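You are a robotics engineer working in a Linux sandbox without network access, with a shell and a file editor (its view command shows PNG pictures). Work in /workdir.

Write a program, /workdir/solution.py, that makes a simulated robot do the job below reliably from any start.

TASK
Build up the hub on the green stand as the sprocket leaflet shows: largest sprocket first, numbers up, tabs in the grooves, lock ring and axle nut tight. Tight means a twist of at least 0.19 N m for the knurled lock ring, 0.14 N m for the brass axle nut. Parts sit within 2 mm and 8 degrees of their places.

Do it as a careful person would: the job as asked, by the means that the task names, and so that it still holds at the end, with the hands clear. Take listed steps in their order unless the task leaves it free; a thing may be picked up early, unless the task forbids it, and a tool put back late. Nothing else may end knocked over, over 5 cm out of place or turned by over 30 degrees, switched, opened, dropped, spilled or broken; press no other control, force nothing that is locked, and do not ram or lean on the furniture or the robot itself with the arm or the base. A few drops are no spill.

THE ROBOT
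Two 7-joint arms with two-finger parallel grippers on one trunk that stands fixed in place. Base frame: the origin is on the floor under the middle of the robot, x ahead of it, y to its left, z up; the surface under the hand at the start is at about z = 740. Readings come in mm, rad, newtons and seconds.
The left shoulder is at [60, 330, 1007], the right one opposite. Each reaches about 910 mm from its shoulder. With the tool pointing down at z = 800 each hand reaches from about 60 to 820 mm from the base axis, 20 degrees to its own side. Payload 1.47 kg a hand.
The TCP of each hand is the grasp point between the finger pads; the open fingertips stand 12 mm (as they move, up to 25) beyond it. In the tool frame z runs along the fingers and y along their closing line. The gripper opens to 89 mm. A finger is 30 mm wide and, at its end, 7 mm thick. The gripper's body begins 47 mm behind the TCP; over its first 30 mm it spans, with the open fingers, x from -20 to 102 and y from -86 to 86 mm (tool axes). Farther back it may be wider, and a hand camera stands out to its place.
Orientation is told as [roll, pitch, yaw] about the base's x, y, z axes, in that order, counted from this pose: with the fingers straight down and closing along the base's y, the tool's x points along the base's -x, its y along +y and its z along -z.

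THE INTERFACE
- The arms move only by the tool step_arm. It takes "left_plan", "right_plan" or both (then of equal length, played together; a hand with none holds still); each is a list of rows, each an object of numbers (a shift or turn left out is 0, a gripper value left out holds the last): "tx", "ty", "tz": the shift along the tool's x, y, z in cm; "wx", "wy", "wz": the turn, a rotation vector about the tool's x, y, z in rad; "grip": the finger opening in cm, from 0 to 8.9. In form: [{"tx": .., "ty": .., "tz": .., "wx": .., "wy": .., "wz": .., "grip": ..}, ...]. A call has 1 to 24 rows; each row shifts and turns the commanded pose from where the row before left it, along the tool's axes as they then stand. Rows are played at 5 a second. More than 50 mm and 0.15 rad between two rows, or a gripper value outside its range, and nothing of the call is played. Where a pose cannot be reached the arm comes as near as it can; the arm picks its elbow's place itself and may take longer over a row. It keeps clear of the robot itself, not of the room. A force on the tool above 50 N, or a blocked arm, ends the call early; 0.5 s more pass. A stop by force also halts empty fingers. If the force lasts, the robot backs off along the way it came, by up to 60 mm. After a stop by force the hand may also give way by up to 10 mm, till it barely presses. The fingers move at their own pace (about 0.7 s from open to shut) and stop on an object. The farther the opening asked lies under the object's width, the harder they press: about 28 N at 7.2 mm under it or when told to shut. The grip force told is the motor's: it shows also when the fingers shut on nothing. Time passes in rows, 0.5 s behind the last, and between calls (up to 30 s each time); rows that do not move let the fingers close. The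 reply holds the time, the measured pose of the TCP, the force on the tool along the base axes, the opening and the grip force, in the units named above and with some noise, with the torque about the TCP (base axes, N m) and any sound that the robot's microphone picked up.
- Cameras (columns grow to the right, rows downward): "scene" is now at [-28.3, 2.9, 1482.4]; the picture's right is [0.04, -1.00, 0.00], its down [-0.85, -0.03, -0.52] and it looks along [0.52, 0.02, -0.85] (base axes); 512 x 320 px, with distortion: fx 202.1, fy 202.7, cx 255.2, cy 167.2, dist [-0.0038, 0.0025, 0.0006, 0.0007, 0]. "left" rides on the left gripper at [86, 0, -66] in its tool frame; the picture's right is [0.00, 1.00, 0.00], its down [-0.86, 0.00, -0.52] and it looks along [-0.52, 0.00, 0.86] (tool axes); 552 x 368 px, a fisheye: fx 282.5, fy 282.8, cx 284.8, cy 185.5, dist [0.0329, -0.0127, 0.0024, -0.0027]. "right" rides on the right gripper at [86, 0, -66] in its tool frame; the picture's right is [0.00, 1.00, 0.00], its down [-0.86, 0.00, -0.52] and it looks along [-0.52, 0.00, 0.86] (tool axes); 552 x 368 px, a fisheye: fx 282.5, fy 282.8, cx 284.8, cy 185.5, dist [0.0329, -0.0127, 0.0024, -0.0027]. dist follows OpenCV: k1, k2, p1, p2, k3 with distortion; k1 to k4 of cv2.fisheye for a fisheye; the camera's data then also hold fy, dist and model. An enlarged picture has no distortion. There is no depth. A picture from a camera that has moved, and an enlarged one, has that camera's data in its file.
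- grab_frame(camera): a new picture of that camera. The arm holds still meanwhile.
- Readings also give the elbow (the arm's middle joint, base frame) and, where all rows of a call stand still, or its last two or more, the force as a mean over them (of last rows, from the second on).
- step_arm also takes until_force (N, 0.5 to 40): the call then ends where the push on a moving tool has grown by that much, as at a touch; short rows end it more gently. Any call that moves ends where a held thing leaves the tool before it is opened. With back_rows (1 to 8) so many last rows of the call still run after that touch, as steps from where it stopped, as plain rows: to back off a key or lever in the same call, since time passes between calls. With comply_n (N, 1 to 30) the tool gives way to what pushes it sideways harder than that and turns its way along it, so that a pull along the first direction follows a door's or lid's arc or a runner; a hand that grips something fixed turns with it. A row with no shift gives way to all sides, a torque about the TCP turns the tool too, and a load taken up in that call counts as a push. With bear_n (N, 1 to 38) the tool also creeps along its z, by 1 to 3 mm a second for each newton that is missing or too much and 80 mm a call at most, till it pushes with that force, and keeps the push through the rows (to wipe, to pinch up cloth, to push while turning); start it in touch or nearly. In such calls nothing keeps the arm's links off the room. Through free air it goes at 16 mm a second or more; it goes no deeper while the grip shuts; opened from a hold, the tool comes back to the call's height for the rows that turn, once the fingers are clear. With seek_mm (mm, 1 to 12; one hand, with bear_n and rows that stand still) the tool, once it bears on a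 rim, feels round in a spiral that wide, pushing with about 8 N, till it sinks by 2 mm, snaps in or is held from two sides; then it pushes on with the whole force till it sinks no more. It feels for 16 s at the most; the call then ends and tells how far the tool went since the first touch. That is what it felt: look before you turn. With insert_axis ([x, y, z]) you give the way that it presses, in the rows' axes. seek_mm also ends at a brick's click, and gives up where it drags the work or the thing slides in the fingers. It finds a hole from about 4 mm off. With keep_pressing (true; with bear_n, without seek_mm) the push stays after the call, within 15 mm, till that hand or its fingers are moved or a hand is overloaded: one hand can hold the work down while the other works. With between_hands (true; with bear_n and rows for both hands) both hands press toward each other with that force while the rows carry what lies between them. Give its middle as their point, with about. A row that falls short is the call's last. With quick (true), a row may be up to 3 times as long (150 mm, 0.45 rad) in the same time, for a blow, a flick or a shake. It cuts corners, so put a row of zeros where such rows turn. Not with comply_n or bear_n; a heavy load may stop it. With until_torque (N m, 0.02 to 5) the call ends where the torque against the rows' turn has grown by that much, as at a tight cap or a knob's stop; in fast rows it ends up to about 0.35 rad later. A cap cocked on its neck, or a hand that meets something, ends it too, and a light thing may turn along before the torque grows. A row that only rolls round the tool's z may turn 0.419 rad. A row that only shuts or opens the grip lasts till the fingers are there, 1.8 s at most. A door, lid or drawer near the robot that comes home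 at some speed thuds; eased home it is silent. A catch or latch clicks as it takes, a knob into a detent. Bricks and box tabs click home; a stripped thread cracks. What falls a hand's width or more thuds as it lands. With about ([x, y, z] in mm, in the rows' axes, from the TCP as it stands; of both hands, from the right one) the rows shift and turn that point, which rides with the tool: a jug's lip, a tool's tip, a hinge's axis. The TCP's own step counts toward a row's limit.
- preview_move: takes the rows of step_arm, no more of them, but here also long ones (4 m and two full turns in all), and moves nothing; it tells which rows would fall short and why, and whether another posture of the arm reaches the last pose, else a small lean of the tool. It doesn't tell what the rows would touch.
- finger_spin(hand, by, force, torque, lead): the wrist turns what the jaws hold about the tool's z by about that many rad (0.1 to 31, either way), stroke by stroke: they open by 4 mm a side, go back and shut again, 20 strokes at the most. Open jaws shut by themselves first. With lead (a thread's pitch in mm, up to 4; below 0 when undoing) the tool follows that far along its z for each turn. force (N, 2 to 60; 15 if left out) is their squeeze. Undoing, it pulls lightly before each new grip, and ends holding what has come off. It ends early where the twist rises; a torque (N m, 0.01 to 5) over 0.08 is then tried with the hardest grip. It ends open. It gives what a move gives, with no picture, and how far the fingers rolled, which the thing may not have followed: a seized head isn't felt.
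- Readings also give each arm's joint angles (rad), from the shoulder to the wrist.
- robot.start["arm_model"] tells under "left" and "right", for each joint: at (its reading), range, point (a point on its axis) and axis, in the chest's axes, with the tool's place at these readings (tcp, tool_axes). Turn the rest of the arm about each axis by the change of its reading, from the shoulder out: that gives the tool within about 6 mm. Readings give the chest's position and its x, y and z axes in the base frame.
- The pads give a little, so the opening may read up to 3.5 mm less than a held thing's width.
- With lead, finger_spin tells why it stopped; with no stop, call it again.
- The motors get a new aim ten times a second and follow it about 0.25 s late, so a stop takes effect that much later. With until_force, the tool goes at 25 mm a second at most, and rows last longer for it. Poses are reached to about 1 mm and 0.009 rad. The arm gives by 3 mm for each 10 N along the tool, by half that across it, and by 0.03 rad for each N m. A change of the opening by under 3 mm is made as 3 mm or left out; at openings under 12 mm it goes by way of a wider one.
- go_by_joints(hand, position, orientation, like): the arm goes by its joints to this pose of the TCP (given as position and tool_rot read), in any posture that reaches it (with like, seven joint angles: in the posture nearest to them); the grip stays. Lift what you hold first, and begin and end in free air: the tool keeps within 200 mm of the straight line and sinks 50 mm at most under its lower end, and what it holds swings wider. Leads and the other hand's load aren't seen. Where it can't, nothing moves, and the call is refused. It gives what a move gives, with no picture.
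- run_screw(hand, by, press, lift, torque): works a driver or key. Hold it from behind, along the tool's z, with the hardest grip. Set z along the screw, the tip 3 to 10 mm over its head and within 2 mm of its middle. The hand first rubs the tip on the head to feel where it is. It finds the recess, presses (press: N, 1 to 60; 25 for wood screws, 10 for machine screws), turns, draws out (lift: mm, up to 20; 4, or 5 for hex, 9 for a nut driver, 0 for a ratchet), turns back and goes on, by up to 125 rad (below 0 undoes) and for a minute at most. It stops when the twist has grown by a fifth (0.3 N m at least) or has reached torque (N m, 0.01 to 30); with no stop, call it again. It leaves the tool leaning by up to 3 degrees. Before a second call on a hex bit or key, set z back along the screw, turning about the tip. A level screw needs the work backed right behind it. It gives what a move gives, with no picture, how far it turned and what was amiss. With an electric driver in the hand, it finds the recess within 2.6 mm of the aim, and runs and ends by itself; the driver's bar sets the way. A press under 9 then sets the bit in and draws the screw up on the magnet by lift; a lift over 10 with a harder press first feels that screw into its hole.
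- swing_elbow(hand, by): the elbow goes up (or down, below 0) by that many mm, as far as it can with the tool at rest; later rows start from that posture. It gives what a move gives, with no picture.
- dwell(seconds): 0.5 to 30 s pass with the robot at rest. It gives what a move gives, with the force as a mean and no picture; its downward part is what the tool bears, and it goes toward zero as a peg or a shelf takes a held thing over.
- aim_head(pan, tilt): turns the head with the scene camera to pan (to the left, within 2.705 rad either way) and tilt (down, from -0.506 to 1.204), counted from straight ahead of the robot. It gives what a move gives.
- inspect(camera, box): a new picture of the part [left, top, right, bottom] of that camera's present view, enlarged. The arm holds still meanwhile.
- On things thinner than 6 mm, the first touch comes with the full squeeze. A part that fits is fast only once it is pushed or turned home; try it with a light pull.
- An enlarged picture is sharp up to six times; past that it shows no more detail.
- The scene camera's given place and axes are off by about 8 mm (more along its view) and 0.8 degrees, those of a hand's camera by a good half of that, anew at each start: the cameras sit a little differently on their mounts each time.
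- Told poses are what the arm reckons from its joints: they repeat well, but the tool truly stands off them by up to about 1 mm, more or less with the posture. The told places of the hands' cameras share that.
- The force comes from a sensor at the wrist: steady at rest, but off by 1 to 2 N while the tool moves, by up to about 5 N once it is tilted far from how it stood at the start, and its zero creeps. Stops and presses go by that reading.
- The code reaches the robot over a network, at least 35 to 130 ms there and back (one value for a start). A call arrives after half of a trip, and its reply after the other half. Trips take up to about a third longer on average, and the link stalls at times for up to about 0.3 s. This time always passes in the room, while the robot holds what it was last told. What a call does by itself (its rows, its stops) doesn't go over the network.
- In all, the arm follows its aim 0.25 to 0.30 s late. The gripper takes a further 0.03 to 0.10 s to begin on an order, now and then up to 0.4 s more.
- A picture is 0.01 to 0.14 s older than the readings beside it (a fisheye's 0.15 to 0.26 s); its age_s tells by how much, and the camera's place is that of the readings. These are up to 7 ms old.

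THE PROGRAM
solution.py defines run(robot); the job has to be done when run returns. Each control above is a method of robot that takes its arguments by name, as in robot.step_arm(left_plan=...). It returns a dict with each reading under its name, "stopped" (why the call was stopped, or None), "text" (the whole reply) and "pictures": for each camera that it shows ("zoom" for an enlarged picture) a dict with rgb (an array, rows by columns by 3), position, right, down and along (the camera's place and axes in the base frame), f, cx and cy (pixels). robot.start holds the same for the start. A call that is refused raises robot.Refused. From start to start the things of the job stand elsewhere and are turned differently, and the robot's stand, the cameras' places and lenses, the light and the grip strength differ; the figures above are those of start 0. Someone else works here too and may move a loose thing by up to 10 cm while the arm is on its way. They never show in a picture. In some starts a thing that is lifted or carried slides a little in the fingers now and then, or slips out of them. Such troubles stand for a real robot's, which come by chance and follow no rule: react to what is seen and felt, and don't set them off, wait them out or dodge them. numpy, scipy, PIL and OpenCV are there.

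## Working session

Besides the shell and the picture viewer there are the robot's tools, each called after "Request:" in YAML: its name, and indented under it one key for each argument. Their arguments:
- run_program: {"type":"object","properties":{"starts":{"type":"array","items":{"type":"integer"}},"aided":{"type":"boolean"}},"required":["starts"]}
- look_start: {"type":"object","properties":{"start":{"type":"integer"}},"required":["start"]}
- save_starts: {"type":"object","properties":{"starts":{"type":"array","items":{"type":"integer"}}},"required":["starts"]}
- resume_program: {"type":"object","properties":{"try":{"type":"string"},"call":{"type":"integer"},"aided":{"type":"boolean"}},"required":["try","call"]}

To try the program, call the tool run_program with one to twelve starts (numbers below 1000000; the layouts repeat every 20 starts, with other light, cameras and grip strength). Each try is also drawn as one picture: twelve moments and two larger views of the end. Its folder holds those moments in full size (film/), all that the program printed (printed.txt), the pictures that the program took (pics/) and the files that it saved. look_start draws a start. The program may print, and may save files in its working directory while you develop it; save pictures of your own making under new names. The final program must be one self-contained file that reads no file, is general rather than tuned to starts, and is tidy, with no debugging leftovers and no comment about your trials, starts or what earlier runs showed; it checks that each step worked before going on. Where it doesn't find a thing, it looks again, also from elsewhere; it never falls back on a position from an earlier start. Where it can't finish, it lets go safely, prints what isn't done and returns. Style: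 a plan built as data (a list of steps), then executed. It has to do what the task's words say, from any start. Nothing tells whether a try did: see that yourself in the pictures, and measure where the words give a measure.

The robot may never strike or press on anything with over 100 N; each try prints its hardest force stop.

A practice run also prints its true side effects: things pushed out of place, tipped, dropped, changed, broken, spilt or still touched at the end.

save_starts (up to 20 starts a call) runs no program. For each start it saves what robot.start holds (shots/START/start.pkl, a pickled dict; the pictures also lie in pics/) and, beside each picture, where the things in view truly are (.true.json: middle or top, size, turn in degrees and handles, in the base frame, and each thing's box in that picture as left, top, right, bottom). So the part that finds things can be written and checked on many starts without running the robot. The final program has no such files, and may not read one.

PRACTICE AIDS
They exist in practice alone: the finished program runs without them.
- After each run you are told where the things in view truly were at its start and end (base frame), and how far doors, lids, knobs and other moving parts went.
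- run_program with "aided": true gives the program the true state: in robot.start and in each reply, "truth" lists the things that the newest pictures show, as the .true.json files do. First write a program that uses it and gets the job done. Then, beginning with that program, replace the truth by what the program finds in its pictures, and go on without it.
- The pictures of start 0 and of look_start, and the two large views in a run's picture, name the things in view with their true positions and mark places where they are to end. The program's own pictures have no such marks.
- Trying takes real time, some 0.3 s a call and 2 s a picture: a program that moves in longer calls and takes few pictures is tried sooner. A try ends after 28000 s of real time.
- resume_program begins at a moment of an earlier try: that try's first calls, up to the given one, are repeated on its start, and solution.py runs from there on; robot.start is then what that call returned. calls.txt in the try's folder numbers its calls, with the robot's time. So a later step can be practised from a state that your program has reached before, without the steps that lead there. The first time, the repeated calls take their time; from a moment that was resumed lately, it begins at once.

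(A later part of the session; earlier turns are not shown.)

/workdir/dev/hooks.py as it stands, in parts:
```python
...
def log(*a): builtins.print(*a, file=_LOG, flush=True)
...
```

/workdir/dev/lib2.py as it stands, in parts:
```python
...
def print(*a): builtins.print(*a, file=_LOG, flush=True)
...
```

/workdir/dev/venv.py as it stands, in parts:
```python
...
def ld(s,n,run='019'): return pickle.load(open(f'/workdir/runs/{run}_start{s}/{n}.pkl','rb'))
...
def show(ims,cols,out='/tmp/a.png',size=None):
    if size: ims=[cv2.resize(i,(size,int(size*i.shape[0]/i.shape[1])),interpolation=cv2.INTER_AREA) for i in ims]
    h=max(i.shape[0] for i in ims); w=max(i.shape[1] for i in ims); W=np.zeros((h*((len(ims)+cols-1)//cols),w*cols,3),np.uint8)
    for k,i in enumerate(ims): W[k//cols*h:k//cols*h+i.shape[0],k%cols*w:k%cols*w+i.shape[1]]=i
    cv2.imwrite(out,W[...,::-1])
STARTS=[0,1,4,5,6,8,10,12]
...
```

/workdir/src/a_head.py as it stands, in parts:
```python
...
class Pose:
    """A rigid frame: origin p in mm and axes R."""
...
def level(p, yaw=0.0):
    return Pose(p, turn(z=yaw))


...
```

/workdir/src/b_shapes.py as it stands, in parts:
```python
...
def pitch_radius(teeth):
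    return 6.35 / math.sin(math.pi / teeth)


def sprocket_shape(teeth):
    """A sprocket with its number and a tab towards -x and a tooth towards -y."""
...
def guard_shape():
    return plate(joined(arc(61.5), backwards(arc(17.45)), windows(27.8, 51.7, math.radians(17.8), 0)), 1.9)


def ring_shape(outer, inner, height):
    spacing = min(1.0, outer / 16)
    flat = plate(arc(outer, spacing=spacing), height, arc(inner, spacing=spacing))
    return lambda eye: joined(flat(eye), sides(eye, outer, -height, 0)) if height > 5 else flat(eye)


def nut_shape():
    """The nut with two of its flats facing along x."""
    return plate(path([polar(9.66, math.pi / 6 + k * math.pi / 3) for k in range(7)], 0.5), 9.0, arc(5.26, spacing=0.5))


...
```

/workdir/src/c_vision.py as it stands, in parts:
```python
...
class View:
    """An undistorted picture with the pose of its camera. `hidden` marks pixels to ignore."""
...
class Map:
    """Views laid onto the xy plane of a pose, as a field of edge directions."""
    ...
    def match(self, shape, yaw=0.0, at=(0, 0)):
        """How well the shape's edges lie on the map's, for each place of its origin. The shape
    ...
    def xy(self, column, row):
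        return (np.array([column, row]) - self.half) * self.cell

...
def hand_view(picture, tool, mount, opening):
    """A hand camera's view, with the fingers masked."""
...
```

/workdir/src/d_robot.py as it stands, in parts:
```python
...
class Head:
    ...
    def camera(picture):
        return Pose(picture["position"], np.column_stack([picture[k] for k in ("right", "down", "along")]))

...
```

Request:
run_program:
  starts: [2,3,4,7,9,11]
  aided: true

```text
start 2: the program ran to its end; ended at 5 s after 12 calls; force stops 0; side effects: none; picture: runs/021_start2/film.png
truly, at the start (base frame, mm): spoke guard middle [518.0, 320.0, 762.0], turned -90.0 degrees; twenty-eight-tooth sprocket middle [522.0, 170.0, 762.0], turned -90.0 degrees; spacer ring middle [302.0, 231.0, 760.0], turned -90.0 degrees; twenty-four-tooth sprocket middle [525.0, -290.0, 762.0], turned -90.0 degrees; spacer ring middle [308.0, 161.0, 760.0], turned -90.0 degrees; twenty-one-tooth sprocket middle [360.0, 315.0, 762.0], turned -90.0 degrees; spacer ring middle [308.0, 91.0, 760.0], turned -90.0 degrees; nineteen-tooth sprocket middle [535.0, -160.0, 762.0], turned -90.0 degrees; spacer ring middle [308.0, -73.0, 760.0], turned -90.0 degrees; seventeen-tooth sprocket middle [395.0, 189.0, 762.0], turned -90.0 degrees; spacer ring middle [315.0, -141.0, 760.0], turned -90.0 degrees; fifteen-tooth sprocket middle [435.0, -141.0, 762.0], turned -90.0 degrees; spacer ring middle [318.0, -209.0, 760.0], turned -90.0 degrees; thirteen-tooth sprocket middle [312.0, 9.0, 762.0], turned -90.0 degrees; spacer ring middle [330.0, -277.0, 760.0], turned -90.0 degrees; twelve-tooth sprocket middle [418.0, -236.0, 762.0], turned -90.0 degrees
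truly, at the end (base frame, mm): spoke guard middle [518.0, 320.0, 762.0], turned -90.0 degrees; twenty-eight-tooth sprocket middle [522.0, 170.0, 762.0], turned -90.0 degrees; spacer ring middle [302.0, 231.0, 760.0], turned -90.0 degrees; twenty-four-tooth sprocket middle [525.0, -290.0, 762.0], turned -90.0 degrees; spacer ring middle [308.0, 161.0, 760.0], turned -90.0 degrees; twenty-one-tooth sprocket middle [360.0, 315.0, 762.0], turned -90.0 degrees; spacer ring middle [308.0, 91.0, 760.0], turned -90.0 degrees; nineteen-tooth sprocket middle [535.0, -160.0, 762.0], turned -90.0 degrees; spacer ring middle [308.0, -73.0, 760.0], turned -90.0 degrees; seventeen-tooth sprocket middle [395.0, 189.0, 762.0], turned -90.0 degrees; spacer ring middle [315.0, -141.0, 760.0], turned -90.0 degrees; fifteen-tooth sprocket middle [435.0, -141.0, 762.0], turned -90.0 degrees; spacer ring middle [318.0, -209.0, 760.0], turned -90.0 degrees; thirteen-tooth sprocket middle [312.0, 9.0, 762.0], turned -90.0 degrees; spacer ring middle [330.0, -277.0, 760.0], turned -90.0 degrees; twelve-tooth sprocket middle [418.0, -236.0, 762.0], turned -90.0 degrees

start 3: the program ran to its end; ended at 7 s after 12 calls; force stops 0; side effects: none; picture: runs/021_start3/film.png
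truly, at the start (base frame, mm): spoke guard middle [568.0, 270.0, 762.0], turned -90.0 degrees; twenty-eight-tooth sprocket middle [572.0, 120.0, 762.0], turned -90.0 degrees; spacer ring middle [352.0, 181.0, 760.0], turned -90.0 degrees; twenty-four-tooth sprocket middle [575.0, -340.0, 762.0], turned -90.0 degrees; spacer ring middle [358.0, 111.0, 760.0], turned -90.0 degrees; twenty-one-tooth sprocket middle [410.0, 265.0, 762.0], turned -90.0 degrees; spacer ring middle [358.0, 41.0, 760.0], turned -90.0 degrees; nineteen-tooth sprocket middle [585.0, -210.0, 762.0], turned -90.0 degrees; spacer ring middle [358.0, -123.0, 760.0], turned -90.0 degrees; seventeen-tooth sprocket middle [445.0, 139.0, 762.0], turned -90.0 degrees; spacer ring middle [365.0, -190.0, 760.0], turned -90.0 degrees; fifteen-tooth sprocket middle [485.0, -191.0, 762.0], turned -90.0 degrees; spacer ring middle [368.0, -258.0, 760.0], turned -90.0 degrees; thirteen-tooth sprocket middle [362.0, -41.0, 762.0], turned -90.0 degrees; spacer ring middle [380.0, -326.0, 760.0], turned -90.0 degrees; twelve-tooth sprocket middle [468.0, -286.0, 762.0], turned -90.0 degrees
truly, at the end (base frame, mm): spoke guard middle [568.0, 270.0, 762.0], turned -90.0 degrees; twenty-eight-tooth sprocket middle [572.0, 120.0, 762.0], turned -90.0 degrees; spacer ring middle [352.0, 181.0, 760.0], turned -90.0 degrees; twenty-four-tooth sprocket middle [575.0, -340.0, 762.0], turned -90.0 degrees; spacer ring middle [358.0, 111.0, 760.0], turned -90.0 degrees; twenty-one-tooth sprocket middle [410.0, 265.0, 762.0], turned -90.0 degrees; spacer ring middle [358.0, 41.0, 760.0], turned -90.0 degrees; nineteen-tooth sprocket middle [585.0, -210.0, 762.0], turned -90.0 degrees; spacer ring middle [358.0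, -123.0, 760.0], turned -90.0 degrees; seventeen-tooth sprocket middle [445.0, 139.0, 762.0], turned -90.0 degrees; spacer ring middle [365.0, -190.0, 760.0], turned -90.0 degrees; fifteen-tooth sprocket middle [485.0, -191.0, 762.0], turned -90.0 degrees; spacer ring middle [368.0, -258.0, 760.0], turned -90.0 degrees; thirteen-tooth sprocket middle [362.0, -41.0, 762.0], turned -90.0 degrees; spacer ring middle [380.0, -326.0, 760.0], turned -90.0 degrees; twelve-tooth sprocket middle [468.0, -286.0, 762.0], turned -90.0 degrees

start 4: the program ran to its end; ended at 6 s after 12 calls; force stops 0; side effects: none; picture: runs/021_start4/film.png
truly, at the start (base frame, mm): spoke guard middle [618.0, 370.0, 762.0], turned -90.0 degrees; twenty-eight-tooth sprocket middle [622.0, 220.0, 762.0], turned -90.0 degrees; spacer ring middle [402.0, 282.0, 760.0], turned -90.0 degrees; twenty-four-tooth sprocket middle [625.0, -240.0, 762.0], turned -90.0 degrees; spacer ring middle [408.0, 212.0, 760.0], turned -90.0 degrees; twenty-one-tooth sprocket middle [460.0, 365.0, 762.0], turned -90.0 degrees; spacer ring middle [408.0, 142.0, 760.0], turned -90.0 degrees; nineteen-tooth sprocket middle [635.0, -110.0, 762.0], turned -90.0 degrees; spacer ring middle [408.0, -22.0, 760.0], turned -90.0 degrees; seventeen-tooth sprocket middle [495.0, 239.0, 762.0], turned -90.0 degrees; spacer ring middle [415.0, -90.0, 760.0], turned -90.0 degrees; fifteen-tooth sprocket middle [535.0, -91.0, 762.0], turned -90.0 degrees; spacer ring middle [418.0, -158.0, 760.0], turned -90.0 degrees; thirteen-tooth sprocket middle [412.0, 59.0, 762.0], turned -90.0 degrees; spacer ring middle [430.0, -226.0, 760.0], turned -90.0 degrees; twelve-tooth sprocket middle [518.0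, -186.0, 762.0], turned -90.0 degrees
truly, at the end (base frame, mm): spoke guard middle [618.0, 370.0, 762.0], turned -90.0 degrees; twenty-eight-tooth sprocket middle [622.0, 220.0, 762.0], turned -90.0 degrees; spacer ring middle [402.0, 282.0, 760.0], turned -90.0 degrees; twenty-four-tooth sprocket middle [625.0, -240.0, 762.0], turned -90.0 degrees; spacer ring middle [408.0, 212.0, 760.0], turned -90.0 degrees; twenty-one-tooth sprocket middle [460.0, 365.0, 762.0], turned -90.0 degrees; spacer ring middle [408.0, 142.0, 760.0], turned -90.0 degrees; nineteen-tooth sprocket middle [635.0, -110.0, 762.0], turned -90.0 degrees; spacer ring middle [408.0, -22.0, 760.0], turned -90.0 degrees; seventeen-tooth sprocket middle [495.0, 239.0, 762.0], turned -90.0 degrees; spacer ring middle [415.0, -90.0, 760.0], turned -90.0 degrees; fifteen-tooth sprocket middle [535.0, -91.0, 762.0], turned -90.0 degrees; spacer ring middle [418.0, -158.0, 760.0], turned -90.0 degrees; thirteen-tooth sprocket middle [412.0, 59.0, 762.0], turned -90.0 degrees; spacer ring middle [430.0, -226.0, 760.0], turned -90.0 degrees; twelve-tooth sprocket middle [518.0, -186.0, 762.0], turned -90.0 degrees

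start 7: the program ran to its end; ended at 5 s after 12 calls; force stops 0; side effects: none; picture: runs/021_start7/film.png
truly, at the start (base frame, mm): spoke guard middle [518.0, 320.0, 762.0], turned -90.0 degrees; twenty-eight-tooth sprocket middle [522.0, 170.0, 762.0], turned -90.0 degrees; spacer ring middle [302.0, 231.0, 760.0], turned -90.0 degrees; twenty-four-tooth sprocket middle [525.0, -290.0, 762.0], turned -90.0 degrees; spacer ring middle [308.0, 161.0, 760.0], turned -90.0 degrees; twenty-one-tooth sprocket middle [360.0, 315.0, 762.0], turned -90.0 degrees; spacer ring middle [308.0, 91.0, 760.0], turned -90.0 degrees; nineteen-tooth sprocket middle [535.0, -160.0, 762.0], turned -90.0 degrees; spacer ring middle [308.0, -73.0, 760.0], turned -90.0 degrees; seventeen-tooth sprocket middle [395.0, 189.0, 762.0], turned -90.0 degrees; spacer ring middle [315.0, -141.0, 760.0], turned -90.0 degrees; fifteen-tooth sprocket middle [435.0, -141.0, 762.0], turned -90.0 degrees; spacer ring middle [318.0, -209.0, 760.0], turned -90.0 degrees; thirteen-tooth sprocket middle [312.0, 9.0, 762.0], turned -90.0 degrees; spacer ring middle [330.0, -277.0, 760.0], turned -90.0 degrees; twelve-tooth sprocket middle [418.0, -236.0, 762.0], turned -90.0 degrees
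truly, at the end (base frame, mm): spoke guard middle [518.0, 320.0, 762.0], turned -90.0 degrees; twenty-eight-tooth sprocket middle [522.0, 170.0, 762.0], turned -90.0 degrees; spacer ring middle [302.0, 231.0, 760.0], turned -90.0 degrees; twenty-four-tooth sprocket middle [525.0, -290.0, 762.0], turned -90.0 degrees; spacer ring middle [308.0, 161.0, 760.0], turned -90.0 degrees; twenty-one-tooth sprocket middle [360.0, 315.0, 762.0], turned -90.0 degrees; spacer ring middle [308.0, 91.0, 760.0], turned -90.0 degrees; nineteen-tooth sprocket middle [535.0, -160.0, 762.0], turned -90.0 degrees; spacer ring middle [308.0, -73.0, 760.0], turned -90.0 degrees; seventeen-tooth sprocket middle [395.0, 189.0, 762.0], turned -90.0 degrees; spacer ring middle [315.0, -141.0, 760.0], turned -90.0 degrees; fifteen-tooth sprocket middle [435.0, -141.0, 762.0], turned -90.0 degrees; spacer ring middle [318.0, -209.0, 760.0], turned -90.0 degrees; thirteen-tooth sprocket middle [312.0, 9.0, 762.0], turned -90.0 degrees; spacer ring middle [330.0, -277.0, 760.0], turned -90.0 degrees; twelve-tooth sprocket middle [418.0, -236.0, 762.0], turned -90.0 degrees

start 9: the program ran to its end; ended at 5 s after 12 calls; force stops 0; side effects: none; picture: runs/021_start9/film.png
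truly, at the start (base frame, mm): spoke guard middle [468.0, 320.0, 762.0], turned -90.0 degrees; twenty-eight-tooth sprocket middle [472.0, 170.0, 762.0], turned -90.0 degrees; spacer ring middle [252.0, 231.0, 760.0], turned -90.0 degrees; twenty-four-tooth sprocket middle [475.0, -290.0, 762.0], turned -90.0 degrees; spacer ring middle [258.0, 161.0, 760.0], turned -90.0 degrees; twenty-one-tooth sprocket middle [310.0, 315.0, 762.0], turned -90.0 degrees; spacer ring middle [258.0, 91.0, 760.0], turned -90.0 degrees; nineteen-tooth sprocket middle [485.0, -160.0, 762.0], turned -90.0 degrees; spacer ring middle [258.0, -73.0, 760.0], turned -90.0 degrees; seventeen-tooth sprocket middle [345.0, 189.0, 762.0], turned -90.0 degrees; spacer ring middle [265.0, -141.0, 760.0], turned -90.0 degrees; fifteen-tooth sprocket middle [385.0, -141.0, 762.0], turned -90.0 degrees; spacer ring middle [268.0, -209.0, 760.0], turned -90.0 degrees; thirteen-tooth sprocket middle [262.0, 9.0, 762.0], turned -90.0 degrees; spacer ring middle [280.0, -277.0, 760.0], turned -90.0 degrees; twelve-tooth sprocket middle [368.0, -236.0, 762.0], turned -90.0 degrees
truly, at the end (base frame, mm): spoke guard middle [468.0, 320.0, 762.0], turned -90.0 degrees; twenty-eight-tooth sprocket middle [472.0, 170.0, 762.0], turned -90.0 degrees; spacer ring middle [252.0, 231.0, 760.0], turned -90.0 degrees; twenty-four-tooth sprocket middle [475.0, -290.0, 762.0], turned -90.0 degrees; spacer ring middle [258.0, 161.0, 760.0], turned -90.0 degrees; twenty-one-tooth sprocket middle [310.0, 315.0, 762.0], turned -90.0 degrees; spacer ring middle [258.0, 91.0, 760.0], turned -90.0 degrees; nineteen-tooth sprocket middle [485.0, -160.0, 762.0], turned -90.0 degrees; spacer ring middle [258.0,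 -73.0, 760.0], turned -90.0 degrees; seventeen-tooth sprocket middle [345.0, 189.0, 762.0], turned -90.0 degrees; spacer ring middle [265.0, -141.0, 760.0], turned -90.0 degrees; fifteen-tooth sprocket middle [385.0, -141.0, 762.0], turned -90.0 degrees; spacer ring middle [268.0, -209.0, 760.0], turned -90.0 degrees; thirteen-tooth sprocket middle [262.0, 9.0, 762.0], turned -90.0 degrees; spacer ring middle [280.0, -277.0, 760.0], turned -90.0 degrees; twelve-tooth sprocket middle [368.0, -236.0, 762.0], turned -90.0 degrees

start 11: the program ran to its end; ended at 7 s after 12 calls; force stops 0; side effects: none; picture: runs/021_start11/film.png
truly, at the start (base frame, mm): spoke guard middle [618.0, 320.0, 762.0], turned -90.0 degrees; twenty-eight-tooth sprocket middle [622.0, 170.0, 762.0], turned -90.0 degrees; spacer ring middle [402.0, 232.0, 760.0], turned -90.0 degrees; twenty-four-tooth sprocket middle [625.0, -290.0, 762.0], turned -90.0 degrees; spacer ring middle [408.0, 162.0, 760.0], turned -90.0 degrees; twenty-one-tooth sprocket middle [460.0, 315.0, 762.0], turned -90.0 degrees; spacer ring middle [408.0, 92.0, 760.0], turned -90.0 degrees; nineteen-tooth sprocket middle [635.0, -160.0, 762.0], turned -90.0 degrees; spacer ring middle [408.0, -72.0, 760.0], turned -90.0 degrees; seventeen-tooth sprocket middle [495.0, 189.0, 762.0], turned -90.0 degrees; spacer ring middle [415.0, -140.0, 760.0], turned -90.0 degrees; fifteen-tooth sprocket middle [535.0, -141.0, 762.0], turned -90.0 degrees; spacer ring middle [418.0, -208.0, 760.0], turned -90.0 degrees; thirteen-tooth sprocket middle [412.0, 9.0, 762.0], turned -90.0 degrees; spacer ring middle [430.0, -276.0, 760.0], turned -90.0 degrees; twelve-tooth sprocket middle [518.0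, -236.0, 762.0], turned -90.0 degrees
truly, at the end (base frame, mm): spoke guard middle [618.0, 320.0, 762.0], turned -90.0 degrees; twenty-eight-tooth sprocket middle [622.0, 170.0, 762.0], turned -90.0 degrees; spacer ring middle [402.0, 232.0, 760.0], turned -90.0 degrees; twenty-four-tooth sprocket middle [625.0, -290.0, 762.0], turned -90.0 degrees; spacer ring middle [408.0, 162.0, 760.0], turned -90.0 degrees; twenty-one-tooth sprocket middle [460.0, 315.0, 762.0], turned -90.0 degrees; spacer ring middle [408.0, 92.0, 760.0], turned -90.0 degrees; nineteen-tooth sprocket middle [635.0, -160.0, 762.0], turned -90.0 degrees; spacer ring middle [408.0, -72.0, 760.0], turned -90.0 degrees; seventeen-tooth sprocket middle [495.0, 189.0, 762.0], turned -90.0 degrees; spacer ring middle [415.0, -140.0, 760.0], turned -90.0 degrees; fifteen-tooth sprocket middle [535.0, -141.0, 762.0], turned -90.0 degrees; spacer ring middle [418.0, -208.0, 760.0], turned -90.0 degrees; thirteen-tooth sprocket middle [412.0, 9.0, 762.0], turned -90.0 degrees; spacer ring middle [430.0, -276.0, 760.0], turned -90.0 degrees; twelve-tooth sprocket middle [518.0, -236.0, 762.0], turned -90.0 degrees
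```

```bash
cd /workdir; cat >> dev/venv.py <<'E'

def lv(path):
    z=pickle.load(open(path,'rb')); z['rgb']=cv2.imdecode(z['png'],1)
    if 'tool' in z:
        T=Pose(*z['tool']); v=hand_view(z,T,T.inv*Pose(*z['cam']),z['w']); v.tool=T
    else: v=View(z,Pose(*z['cam']))
    v.z=z; return v
E
cat > /tmp/v.py <<'E'
exec(open('/workdir/dev/venv.py').read())
ims=[]
for s in (2,3,4,7,9,11):
    fs=sorted(glob.glob(f'runs/021_start{s}/h*.pkl')); vs=[lv(f) for f in fs]; H=pickle.load(open(f'runs/021_start{s}/H.pkl','rb'))
    m=Map(vs,level(H+[20,-80,0],-math.pi/2),(640,300),1.3)
    ims.append(m.rgb[::-1].astype(np.uint8))
print([v.rgb.shape for v in vs],[round(v.f) for v in vs],vs[0].camera.p)
show(ims,2)
E
time python3 /tmp/v.py
```

```text
[(320, 512, 3), (320, 512, 3), (320, 512, 3), (320, 512, 3), (320, 512, 3), (320, 512, 3), (320, 512, 3), (320, 512, 3), (320, 512, 3)] [279, 966, 1036, 1042, 1260, 1059, 1222, 1230, 1488] [ -19.9    2.7 1487.7]
real	0m3.545s
user	0m3.659s
sys	0m0.292s
```

View /tmp/a.png

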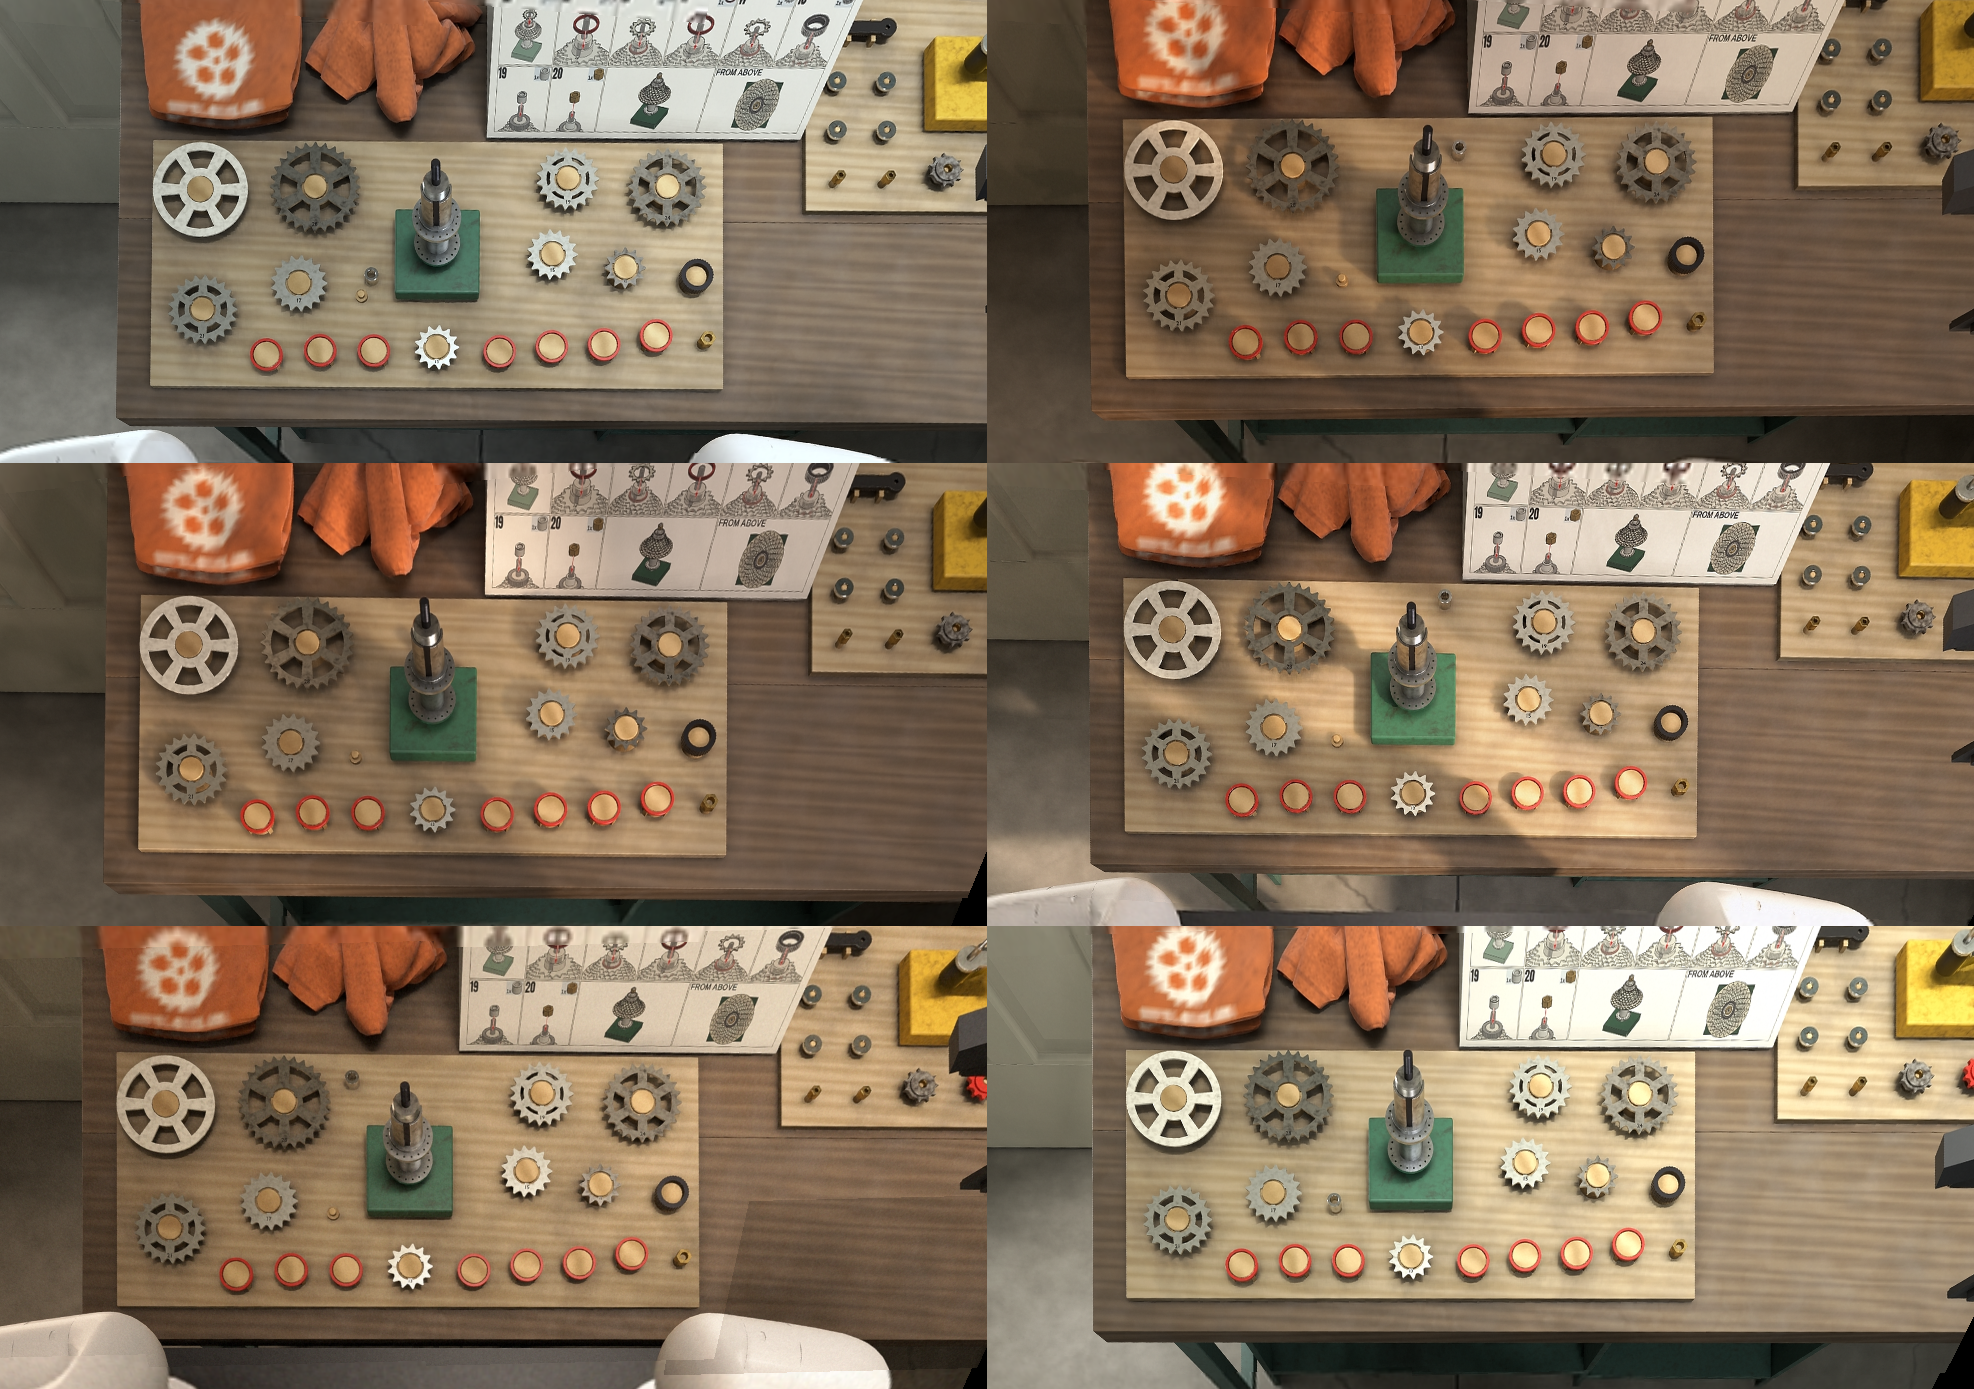

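```bash
cd /workdir; cat > /tmp/v.py <<'E'
exec(open('/workdir/dev/venv.py').read())
show([ld(4,n)['rgb'] for n in ('left_f89','right_f89','left_28')],3)
E
time python3 /tmp/v.py
```

```text
real	0m0.299s
user	0m0.477s
sys	0m0.024s
```

View /tmp/a.png

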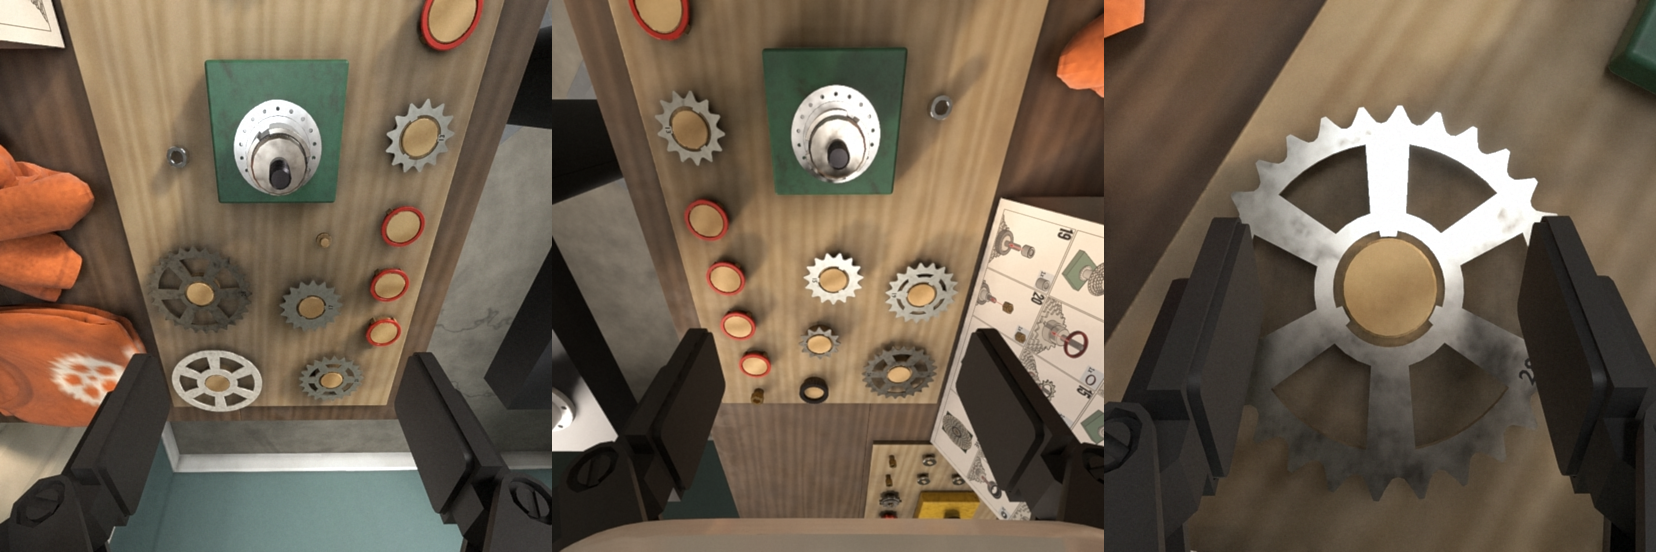

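```bash
cd /workdir; cat > /tmp/v.py <<'E'
exec(open('/workdir/dev/venv.py').read())
def head_view(p): return View(p,Pose(p['position'],np.array([p['right'],p['down'],p['along']]).T))
def data():
    for s in STARTS:
        sc,T,D,_=ld(s,'scene'); yield s,D+[435,-40,0],[head_view(ld(s,f'sv{i}{j}')) for i in (0,1) for j in (0,1,2)]
    for s in (2,3,7,9,11):
        yield s,pickle.load(open(f'runs/021_start{s}/H.pkl','rb'))*[1,1,0],[lv(f) for f in sorted(glob.glob(f'runs/021_start{s}/h*.pkl'))[1:]]
SL={0:(-190,45),1:None}
def peaks(S,n,r):
    S=S.copy(); out=[]
    for _ in range(n):
        _,v,_,(c,w)=cv2.minMaxLoc(S); out.append((v,c,w)); cv2.circle(S,(c,w),int(r),-1,-1)
    return out
def flat(shape): return lambda eye: shape(np.array([0,0,1e4]))
def ringmean(m,img,a,b):
    n=int(b/m.cell)+1; x=np.arange(-n,n+1)*m.cell; r=np.hypot(*np.meshgrid(x,x)); k=((r>=a)&(r<=b)).astype(np.float32); return cv2.filter2D(img,-1,k/k.sum())
ims=[]
for s,H,vs in data():
    t=time.time(); m=Map(vs,level(H+[0,0,763]),(230,480),0.7); out=[]
    L=np.log(m.rgb+12); free=np.ones(m.rgb.shape[:2],np.float32)
    for N in (0,28,24,21,19,17,15,13,12):
        sh=flat(sprocket_shape(N) if N else guard_shape())
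        S=np.max([m.match(sh,y) for y in (np.arange(6)/6*2*math.pi/N if N else np.arange(12)*math.pi/36)],0); p=peaks(S,2,30); out.append(f'{N}:{p[0][0]:.2f}/{p[1][0]:.2f}')
        cv2.circle(free,p[0][1:],int(((pitch_radius(N)+2 if N else 62)+4)/m.cell),0,-1)
    print(s,*out,round(time.time()-t,1))
    for name,sh,a,b,n,yaws in (('sp',ring_shape(21,17.5,2.3),18,20.5,9,[0]),('lock',ring_shape(20.9,14.7,8.6),15.5,20,2,[0]),('nut',nut_shape(),5.8,8,3,np.arange(4)*math.pi/12),('sl',ring_shape(8,5.2,12),0,7.5,4,[0])):
        S=np.max([m.match(flat(sh),y) for y in yaws],0); C=ringmean(m,L,a,b)-ringmean(m,L,b+5,b+10)
        P=peaks(S*free,n,20); print('   ',name,*[f"{v:.2f}{m.xy(c,w).round().astype(int)}(l{C[w,c].mean():.2f} rg{C[w,c,0]-C[w,c,1]:.2f} rb{C[w,c,0]-C[w,c,2]:.2f})" for v,c,w in (P[5:] if name=='sp' else P)])
        for v,c,w in P[:7 if name=='sp' else 1]: cv2.circle(free,(c,w),int((b+5)/m.cell),0,-1)
E
time python3 /tmp/v.py
```

```text
0 0:0.48/0.21 28:0.38/0.23 24:0.45/0.19 21:0.58/0.28 19:0.64/0.27 17:0.64/0.34 15:0.78/0.38 13:0.84/0.43 12:0.63/0.49 4.2
    sp 0.87[-128 -158](l0.01 rg0.51 rb0.42) 0.85[-135  -87](l0.06 rg0.46 rb0.37) 0.55[ -29 -354](l-0.59 rg-0.06 rb-0.26) 0.52[ -41 -344](l-0.23 rg0.00 rb0.02)
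    lock 0.74[ -30 -353](l-0.59 rg-0.06 rb-0.27) 0.38[ -42 -343](l-0.22 rg0.00 rb0.01)
    nut 0.68[-197   80](l-0.34 rg-0.10 rb-0.21) 0.61[-115 -368](l0.11 rg0.03 rb0.23) 0.51[189 302](l0.48 rg-0.12 rb-0.21)
    sl 0.51[ 200 -432](l-0.15 rg0.04 rb0.06) 0.47[-61 101](l-0.13 rg0.05 rb0.17) 0.46[ 211 -188](l-0.80 rg0.13 rb0.37) 0.43[189 302](l0.56 rg-0.19 rb-0.33)
1 0:0.86/0.22 28:0.54/0.24 24:0.56/0.22 21:0.77/0.29 19:0.77/0.31 17:0.82/0.33 15:0.88/0.39 13:0.91/0.44 12:0.68/0.48 4.0
    sp 0.89[-127  151](l-0.31 rg0.79 rb0.72) 0.86[-133  220](l-0.32 rg0.81 rb0.76) 0.58[ -27 -337](l-0.39 rg0.02 rb0.06) 0.44[ -14 -344](l-0.24 rg-0.05 rb-0.19)
    lock 0.78[ -18 -344](l-0.51 rg-0.08 rb-0.31) 0.37[ -29 -335](l-0.18 rg0.01 rb0.03)
    nut 0.73[-102 -359](l0.22 rg0.03 rb0.24) 0.58[ 209 -421](l-0.26 rg0.02 rb0.01) 0.57[-114  391](l0.20 rg-0.11 rb-0.19)
    sl 0.54[ 210 -420](l-0.16 rg0.04 rb0.05) 0.53[-52  98](l-0.10 rg0.06 rb0.16) 0.49[ 216 -178](l-0.80 rg0.13 rb0.35) 0.49[-114  390](l-0.13 rg-0.07 rb-0.11)
4 0:0.67/0.25 28:0.64/0.23 24:0.60/0.24 21:0.66/0.31 19:0.78/0.24 17:0.75/0.32 15:0.77/0.32 13:0.88/0.37 12:0.66/0.44 4.0
    sp 0.86[-139   82](l-0.26 rg0.84 rb0.78) 0.86[-137  153](l-0.30 rg0.91 rb0.86) 0.52[ -48 -340](l-0.47 rg0.04 rb0.10) 0.41[ -36 -346](l-0.33 rg-0.05 rb-0.16)
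    lock 0.70[ -39 -345](l-0.83 rg-0.09 rb-0.32) 0.34[ -52 -338](l-0.13 rg0.02 rb0.06)
    nut 0.78[-123 -359](l-0.16 rg0.03 rb0.26) 0.59[ 184 -423](l-0.29 rg0.03 rb0.01) 0.54[ 182 -284](l0.21 rg0.13 rb0.06)
    sl 0.55[ 186 -424](l-0.13 rg0.04 rb0.07) 0.50[84 -3](l0.60 rg-0.09 rb-0.21) 0.48[183 295](l0.41 rg-0.17 rb-0.30) 0.45[-66  98](l-0.06 rg0.05 rb0.16)
5 0:0.90/0.26 28:0.64/0.24 24:0.69/0.28 21:0.87/0.30 19:0.81/0.32 17:0.89/0.36 15:0.88/0.37 13:0.93/0.37 12:0.69/0.47 4.0
    sp 0.89[-125  150](l-0.23 rg0.75 rb0.66) 0.86[-132  218](l-0.28 rg0.80 rb0.71) 0.52[ -30 -328](l-0.24 rg0.01 rb0.03) 0.50[ -20 -338](l-0.59 rg-0.04 rb-0.17)
    lock 0.72[ -21 -337](l-0.73 rg-0.05 rb-0.23) 0.39[ -31 -328](l-0.22 rg0.01 rb0.03)
    nut 0.75[-103 -352](l-0.01 rg0.05 rb0.30) 0.64[85 43](l-0.17 rg-0.11 rb-0.26) 0.51[ 202 -413](l-0.18 rg0.02 rb0.01)
    sl 0.56[85 43](l-0.45 rg-0.07 rb-0.17) 0.52[-54  99](l-0.11 rg0.06 rb0.15) 0.50[ 202 -414](l-0.14 rg0.04 rb0.07) 0.46[182 290](l0.46 rg-0.13 rb-0.23)
6 0:0.68/0.24 28:0.52/0.24 24:0.65/0.25 21:0.79/0.30 19:0.74/0.27 17:0.79/0.35 15:0.79/0.37 13:0.91/0.38 12:0.68/0.47 3.8
    sp 0.88[-125  162](l-0.28 rg0.80 rb0.72) 0.87[-131  232](l-0.27 rg0.79 rb0.73) 0.57[ -15 -333](l-0.67 rg-0.05 rb-0.21) 0.48[ -28 -323](l-0.13 rg0.00 rb0.02)
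    lock 0.76[ -16 -332](l-0.74 rg-0.06 rb-0.25) 0.35[ -29 -323](l-0.15 rg0.00 rb0.01)
    nut 0.76[-100 -348](l-0.12 rg0.04 rb0.27) 0.72[-185  288](l0.16 rg-0.13 rb-0.26) 0.52[ 212 -410](l-0.21 rg0.02 rb0.00)
    sl 0.55[ 213 -410](l-0.13 rg0.04 rb0.06) 0.52[-186  287](l-0.21 rg-0.06 rb-0.14) 0.46[194 311](l0.50 rg-0.16 rb-0.26) 0.45[-110 -335](l-0.59 rg0.10 rb0.30)
8 0:0.82/0.26 28:0.55/0.24 24:0.54/0.27 21:0.82/0.26 19:0.70/0.31 17:0.82/0.39 15:0.85/0.35 13:0.90/0.37 12:0.62/0.45 4.0
    sp 0.86[-132 -208](l-0.02 rg0.53 rb0.42) 0.86[-143  -76](l-0.06 rg0.56 rb0.44) 0.58[ -49 -323](l-0.83 rg0.03 rb0.04) 0.32[65 16](l-0.27 rg-0.03 rb-0.10)
    lock 0.71[ -42 -326](l-0.69 rg-0.07 rb-0.27) 0.31[168  55](l0.31 rg0.18 rb0.29)
    nut 0.68[-122 -340](l0.10 rg0.03 rb0.25) 0.58[ 95 -90](l0.02 rg-0.08 rb-0.21) 0.55[ 174 -395](l-0.20 rg0.02 rb0.00)
    sl 0.53[ 95 -90](l-0.39 rg-0.04 rb-0.11) 0.50[ 174 -397](l-0.17 rg0.04 rb0.06) 0.49[-73 102](l-0.11 rg0.06 rb0.17) 0.48[160 295](l0.48 rg-0.16 rb-0.27)
10 0:0.95/0.26 28:0.64/0.23 24:0.73/0.27 21:0.85/0.30 19:0.82/0.32 17:0.86/0.38 15:0.91/0.41 13:0.93/0.38 12:0.69/0.48 4.0
    sp 0.87[-122  151](l-0.22 rg0.71 rb0.61) 0.85[-128  220](l-0.27 rg0.74 rb0.66) 0.59[ -31 -327](l-0.45 rg0.01 rb0.02) 0.44[ -20 -337](l-0.21 rg-0.04 rb-0.15)
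    lock 0.76[ -22 -335](l-0.57 rg-0.06 rb-0.26) 0.38[ -32 -325](l-0.27 rg0.01 rb0.01)
    nut 0.90[-181   23](l0.94 rg-0.18 rb-0.37) 0.73[-105 -349](l0.17 rg0.04 rb0.26) 0.53[ 197 -412](l-0.26 rg0.02 rb0.00)
    sl 0.53[ 198 -412](l-0.16 rg0.04 rb0.06) 0.49[-50  99](l-0.11 rg0.06 rb0.16) 0.44[-105 -346](l-0.22 rg0.09 rb0.40) 0.43[187 289](l0.53 rg-0.16 rb-0.27)
12 0:0.68/0.21 28:0.43/0.23 24:0.56/0.24 21:0.77/0.31 19:0.76/0.25 17:0.76/0.32 15:0.79/0.33 13:0.88/0.36 12:0.70/0.46 4.0
    sp 0.87[-121  151](l-0.26 rg0.82 rb0.74) 0.86[-127  223](l-0.30 rg0.84 rb0.79) 0.50[ -13 -346](l-0.72 rg-0.06 rb-0.23) 0.44[ -27 -336](l-0.15 rg0.01 rb0.02)
    lock 0.69[ -14 -345](l-0.81 rg-0.07 rb-0.26) 0.34[ -27 -339](l-0.22 rg0.03 rb0.08)
    nut 0.66[ -99 -360](l-0.17 rg0.04 rb0.26) 0.60[ -61 -187](l-0.22 rg-0.08 rb-0.19) 0.50[ 214 -425](l-0.25 rg0.02 rb0.02)
    sl 0.54[ 214 -424](l-0.14 rg0.04 rb0.05) 0.48[ -61 -188](l-0.46 rg-0.05 rb-0.11) 0.46[200 296](l0.45 rg-0.17 rb-0.29) 0.46[104  -8](l0.12 rg-0.05 rb-0.11)
2 0:0.88/0.25 28:0.56/0.22 24:0.66/0.23 21:0.82/0.29 19:0.80/0.32 17:0.82/0.38 15:0.87/0.35 13:0.91/0.38 12:0.66/0.47 4.3
    sp 0.89[-139  -88](l-0.00 rg0.54 rb0.42) 0.88[-130 -222](l-0.01 rg0.57 rb0.46) 0.61[ -50 -335](l-0.36 rg0.02 rb0.04) 0.43[ -38 -343](l-0.28 rg-0.05 rb-0.18)
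    lock 0.73[ -41 -342](l-0.65 rg-0.07 rb-0.27) 0.36[ -51 -332](l-0.18 rg0.01 rb0.03)
    nut 0.72[-122 -356](l0.10 rg0.04 rb0.28) 0.58[-41  78](l-0.17 rg-0.09 rb-0.23) 0.51[-66  91](l-0.02 rg0.03 rb0.09)
    sl 0.54[-67  90](l-0.06 rg0.06 rb0.16) 0.52[ 177 -418](l-0.16 rg0.04 rb0.06) 0.52[-40  78](l-0.34 rg-0.06 rb-0.14) 0.47[169 281](l0.53 rg-0.15 rb-0.26)
3 0:0.55/0.24 28:0.49/0.25 24:0.57/0.23 21:0.70/0.31 19:0.78/0.26 17:0.77/0.33 15:0.83/0.36 13:0.87/0.39 12:0.66/0.45 4.2
    sp 0.82[-120   81](l-0.16 rg0.70 rb0.63) 0.81[-127  223](l-0.28 rg0.81 rb0.78) 0.50[ -22 -339](l-0.47 rg0.04 rb0.11) 0.41[ -10 -347](l-0.29 rg-0.04 rb-0.14)
    lock 0.70[ -14 -346](l-0.76 rg-0.09 rb-0.30) 0.32[ -26 -337](l-0.15 rg0.02 rb0.05)
    nut 0.69[ -99 -360](l-0.06 rg0.02 rb0.22) 0.52[ 217 -424](l-0.24 rg0.03 rb0.02) 0.52[123 -52](l0.12 rg-0.10 rb-0.25)
    sl 0.54[ 214 -422](l-0.15 rg0.04 rb0.07) 0.45[123 -51](l-0.35 rg-0.04 rb-0.10) 0.44[200 300](l0.40 rg-0.19 rb-0.34) 0.42[ 192 -112](l-0.13 rg0.01 rb0.01)
7 0:0.74/0.26 28:0.66/0.23 24:0.65/0.25 21:0.85/0.29 19:0.82/0.28 17:0.79/0.35 15:0.86/0.32 13:0.91/0.36 12:0.63/0.46 4.1
    sp 0.85[-117   88](l-0.23 rg0.74 rb0.64) 0.82[-115  159](l-0.30 rg0.79 rb0.73) 0.54[ -27 -322](l-0.71 rg0.04 rb0.05) 0.38[97  8](l-0.40 rg-0.06 rb-0.17)
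    lock 0.71[ -20 -326](l-0.76 rg-0.07 rb-0.26) 0.31[ -31 -318](l-0.06 rg0.01 rb0.03)
    nut 0.71[-102 -340](l-0.02 rg0.04 rb0.30) 0.61[141 -34](l0.07 rg-0.12 rb-0.29) 0.52[ 202 -406](l-0.13 rg0.02 rb0.01)
    sl 0.51[ 200 -402](l-0.18 rg0.04 rb0.07) 0.50[141 -34](l-0.33 rg-0.06 rb-0.14) 0.50[-43 105](l-0.07 rg0.06 rb0.17) 0.46[202 302](l0.43 rg-0.16 rb-0.28)
9 0:0.73/0.23 28:0.59/0.23 24:0.69/0.22 21:0.74/0.31 19:0.84/0.28 17:0.83/0.40 15:0.92/0.35 13:0.93/0.40 12:0.72/0.47 4.1
    sp 0.87[-130  -55](l0.04 rg0.46 rb0.32) 0.86[-122 -122](l0.05 rg0.46 rb0.31) 0.59[ -38 -303](l-0.38 rg0.02 rb0.05) 0.45[ -26 -312](l-0.15 rg-0.04 rb-0.15)
    lock 0.78[ -29 -310](l-0.52 rg-0.07 rb-0.29) 0.32[ -39 -300](l-0.16 rg0.01 rb0.03)
    nut 0.69[-111 -325](l0.17 rg0.03 rb0.24) 0.61[119 103](l-0.32 rg-0.06 rb-0.16) 0.60[ 192 -386](l-0.27 rg0.01 rb-0.01)
    sl 0.55[119 103](l-0.46 rg-0.04 rb-0.10) 0.52[-55 127](l-0.10 rg0.05 rb0.15) 0.51[ 190 -384](l-0.18 rg0.04 rb0.05) 0.44[188 327](l0.55 rg-0.18 rb-0.30)
11 0:0.94/0.25 28:0.62/0.23 24:0.68/0.27 21:0.83/0.31 19:0.78/0.30 17:0.77/0.38 15:0.85/0.38 13:0.89/0.36 12:0.68/0.46 4.2
    sp 0.89[-118  160](l-0.27 rg0.79 rb0.72) 0.89[-108 -203](l-0.07 rg0.59 rb0.51) 0.60[ -29 -316](l-0.32 rg0.01 rb0.04) 0.49[ -18 -323](l-0.47 rg-0.05 rb-0.20)
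    lock 0.72[ -18 -322](l-0.69 rg-0.07 rb-0.27) 0.42[ -31 -314](l-0.20 rg-0.00 rb0.02)
    nut 0.75[ -99 -336](l0.00 rg0.03 rb0.26) 0.55[ 204 -399](l-0.23 rg0.02 rb-0.00) 0.54[193 300](l0.42 rg-0.10 rb-0.16)
    sl 0.53[ 203 -398](l-0.13 rg0.04 rb0.07) 0.49[193 300](l0.52 rg-0.16 rb-0.29) 0.46[181 -98](l-0.11 rg0.02 rb0.03) 0.40[-112 -328](l-0.66 rg0.10 rb0.31)
real	1m6.934s
user	1m6.359s
sys	0m1.452s
```

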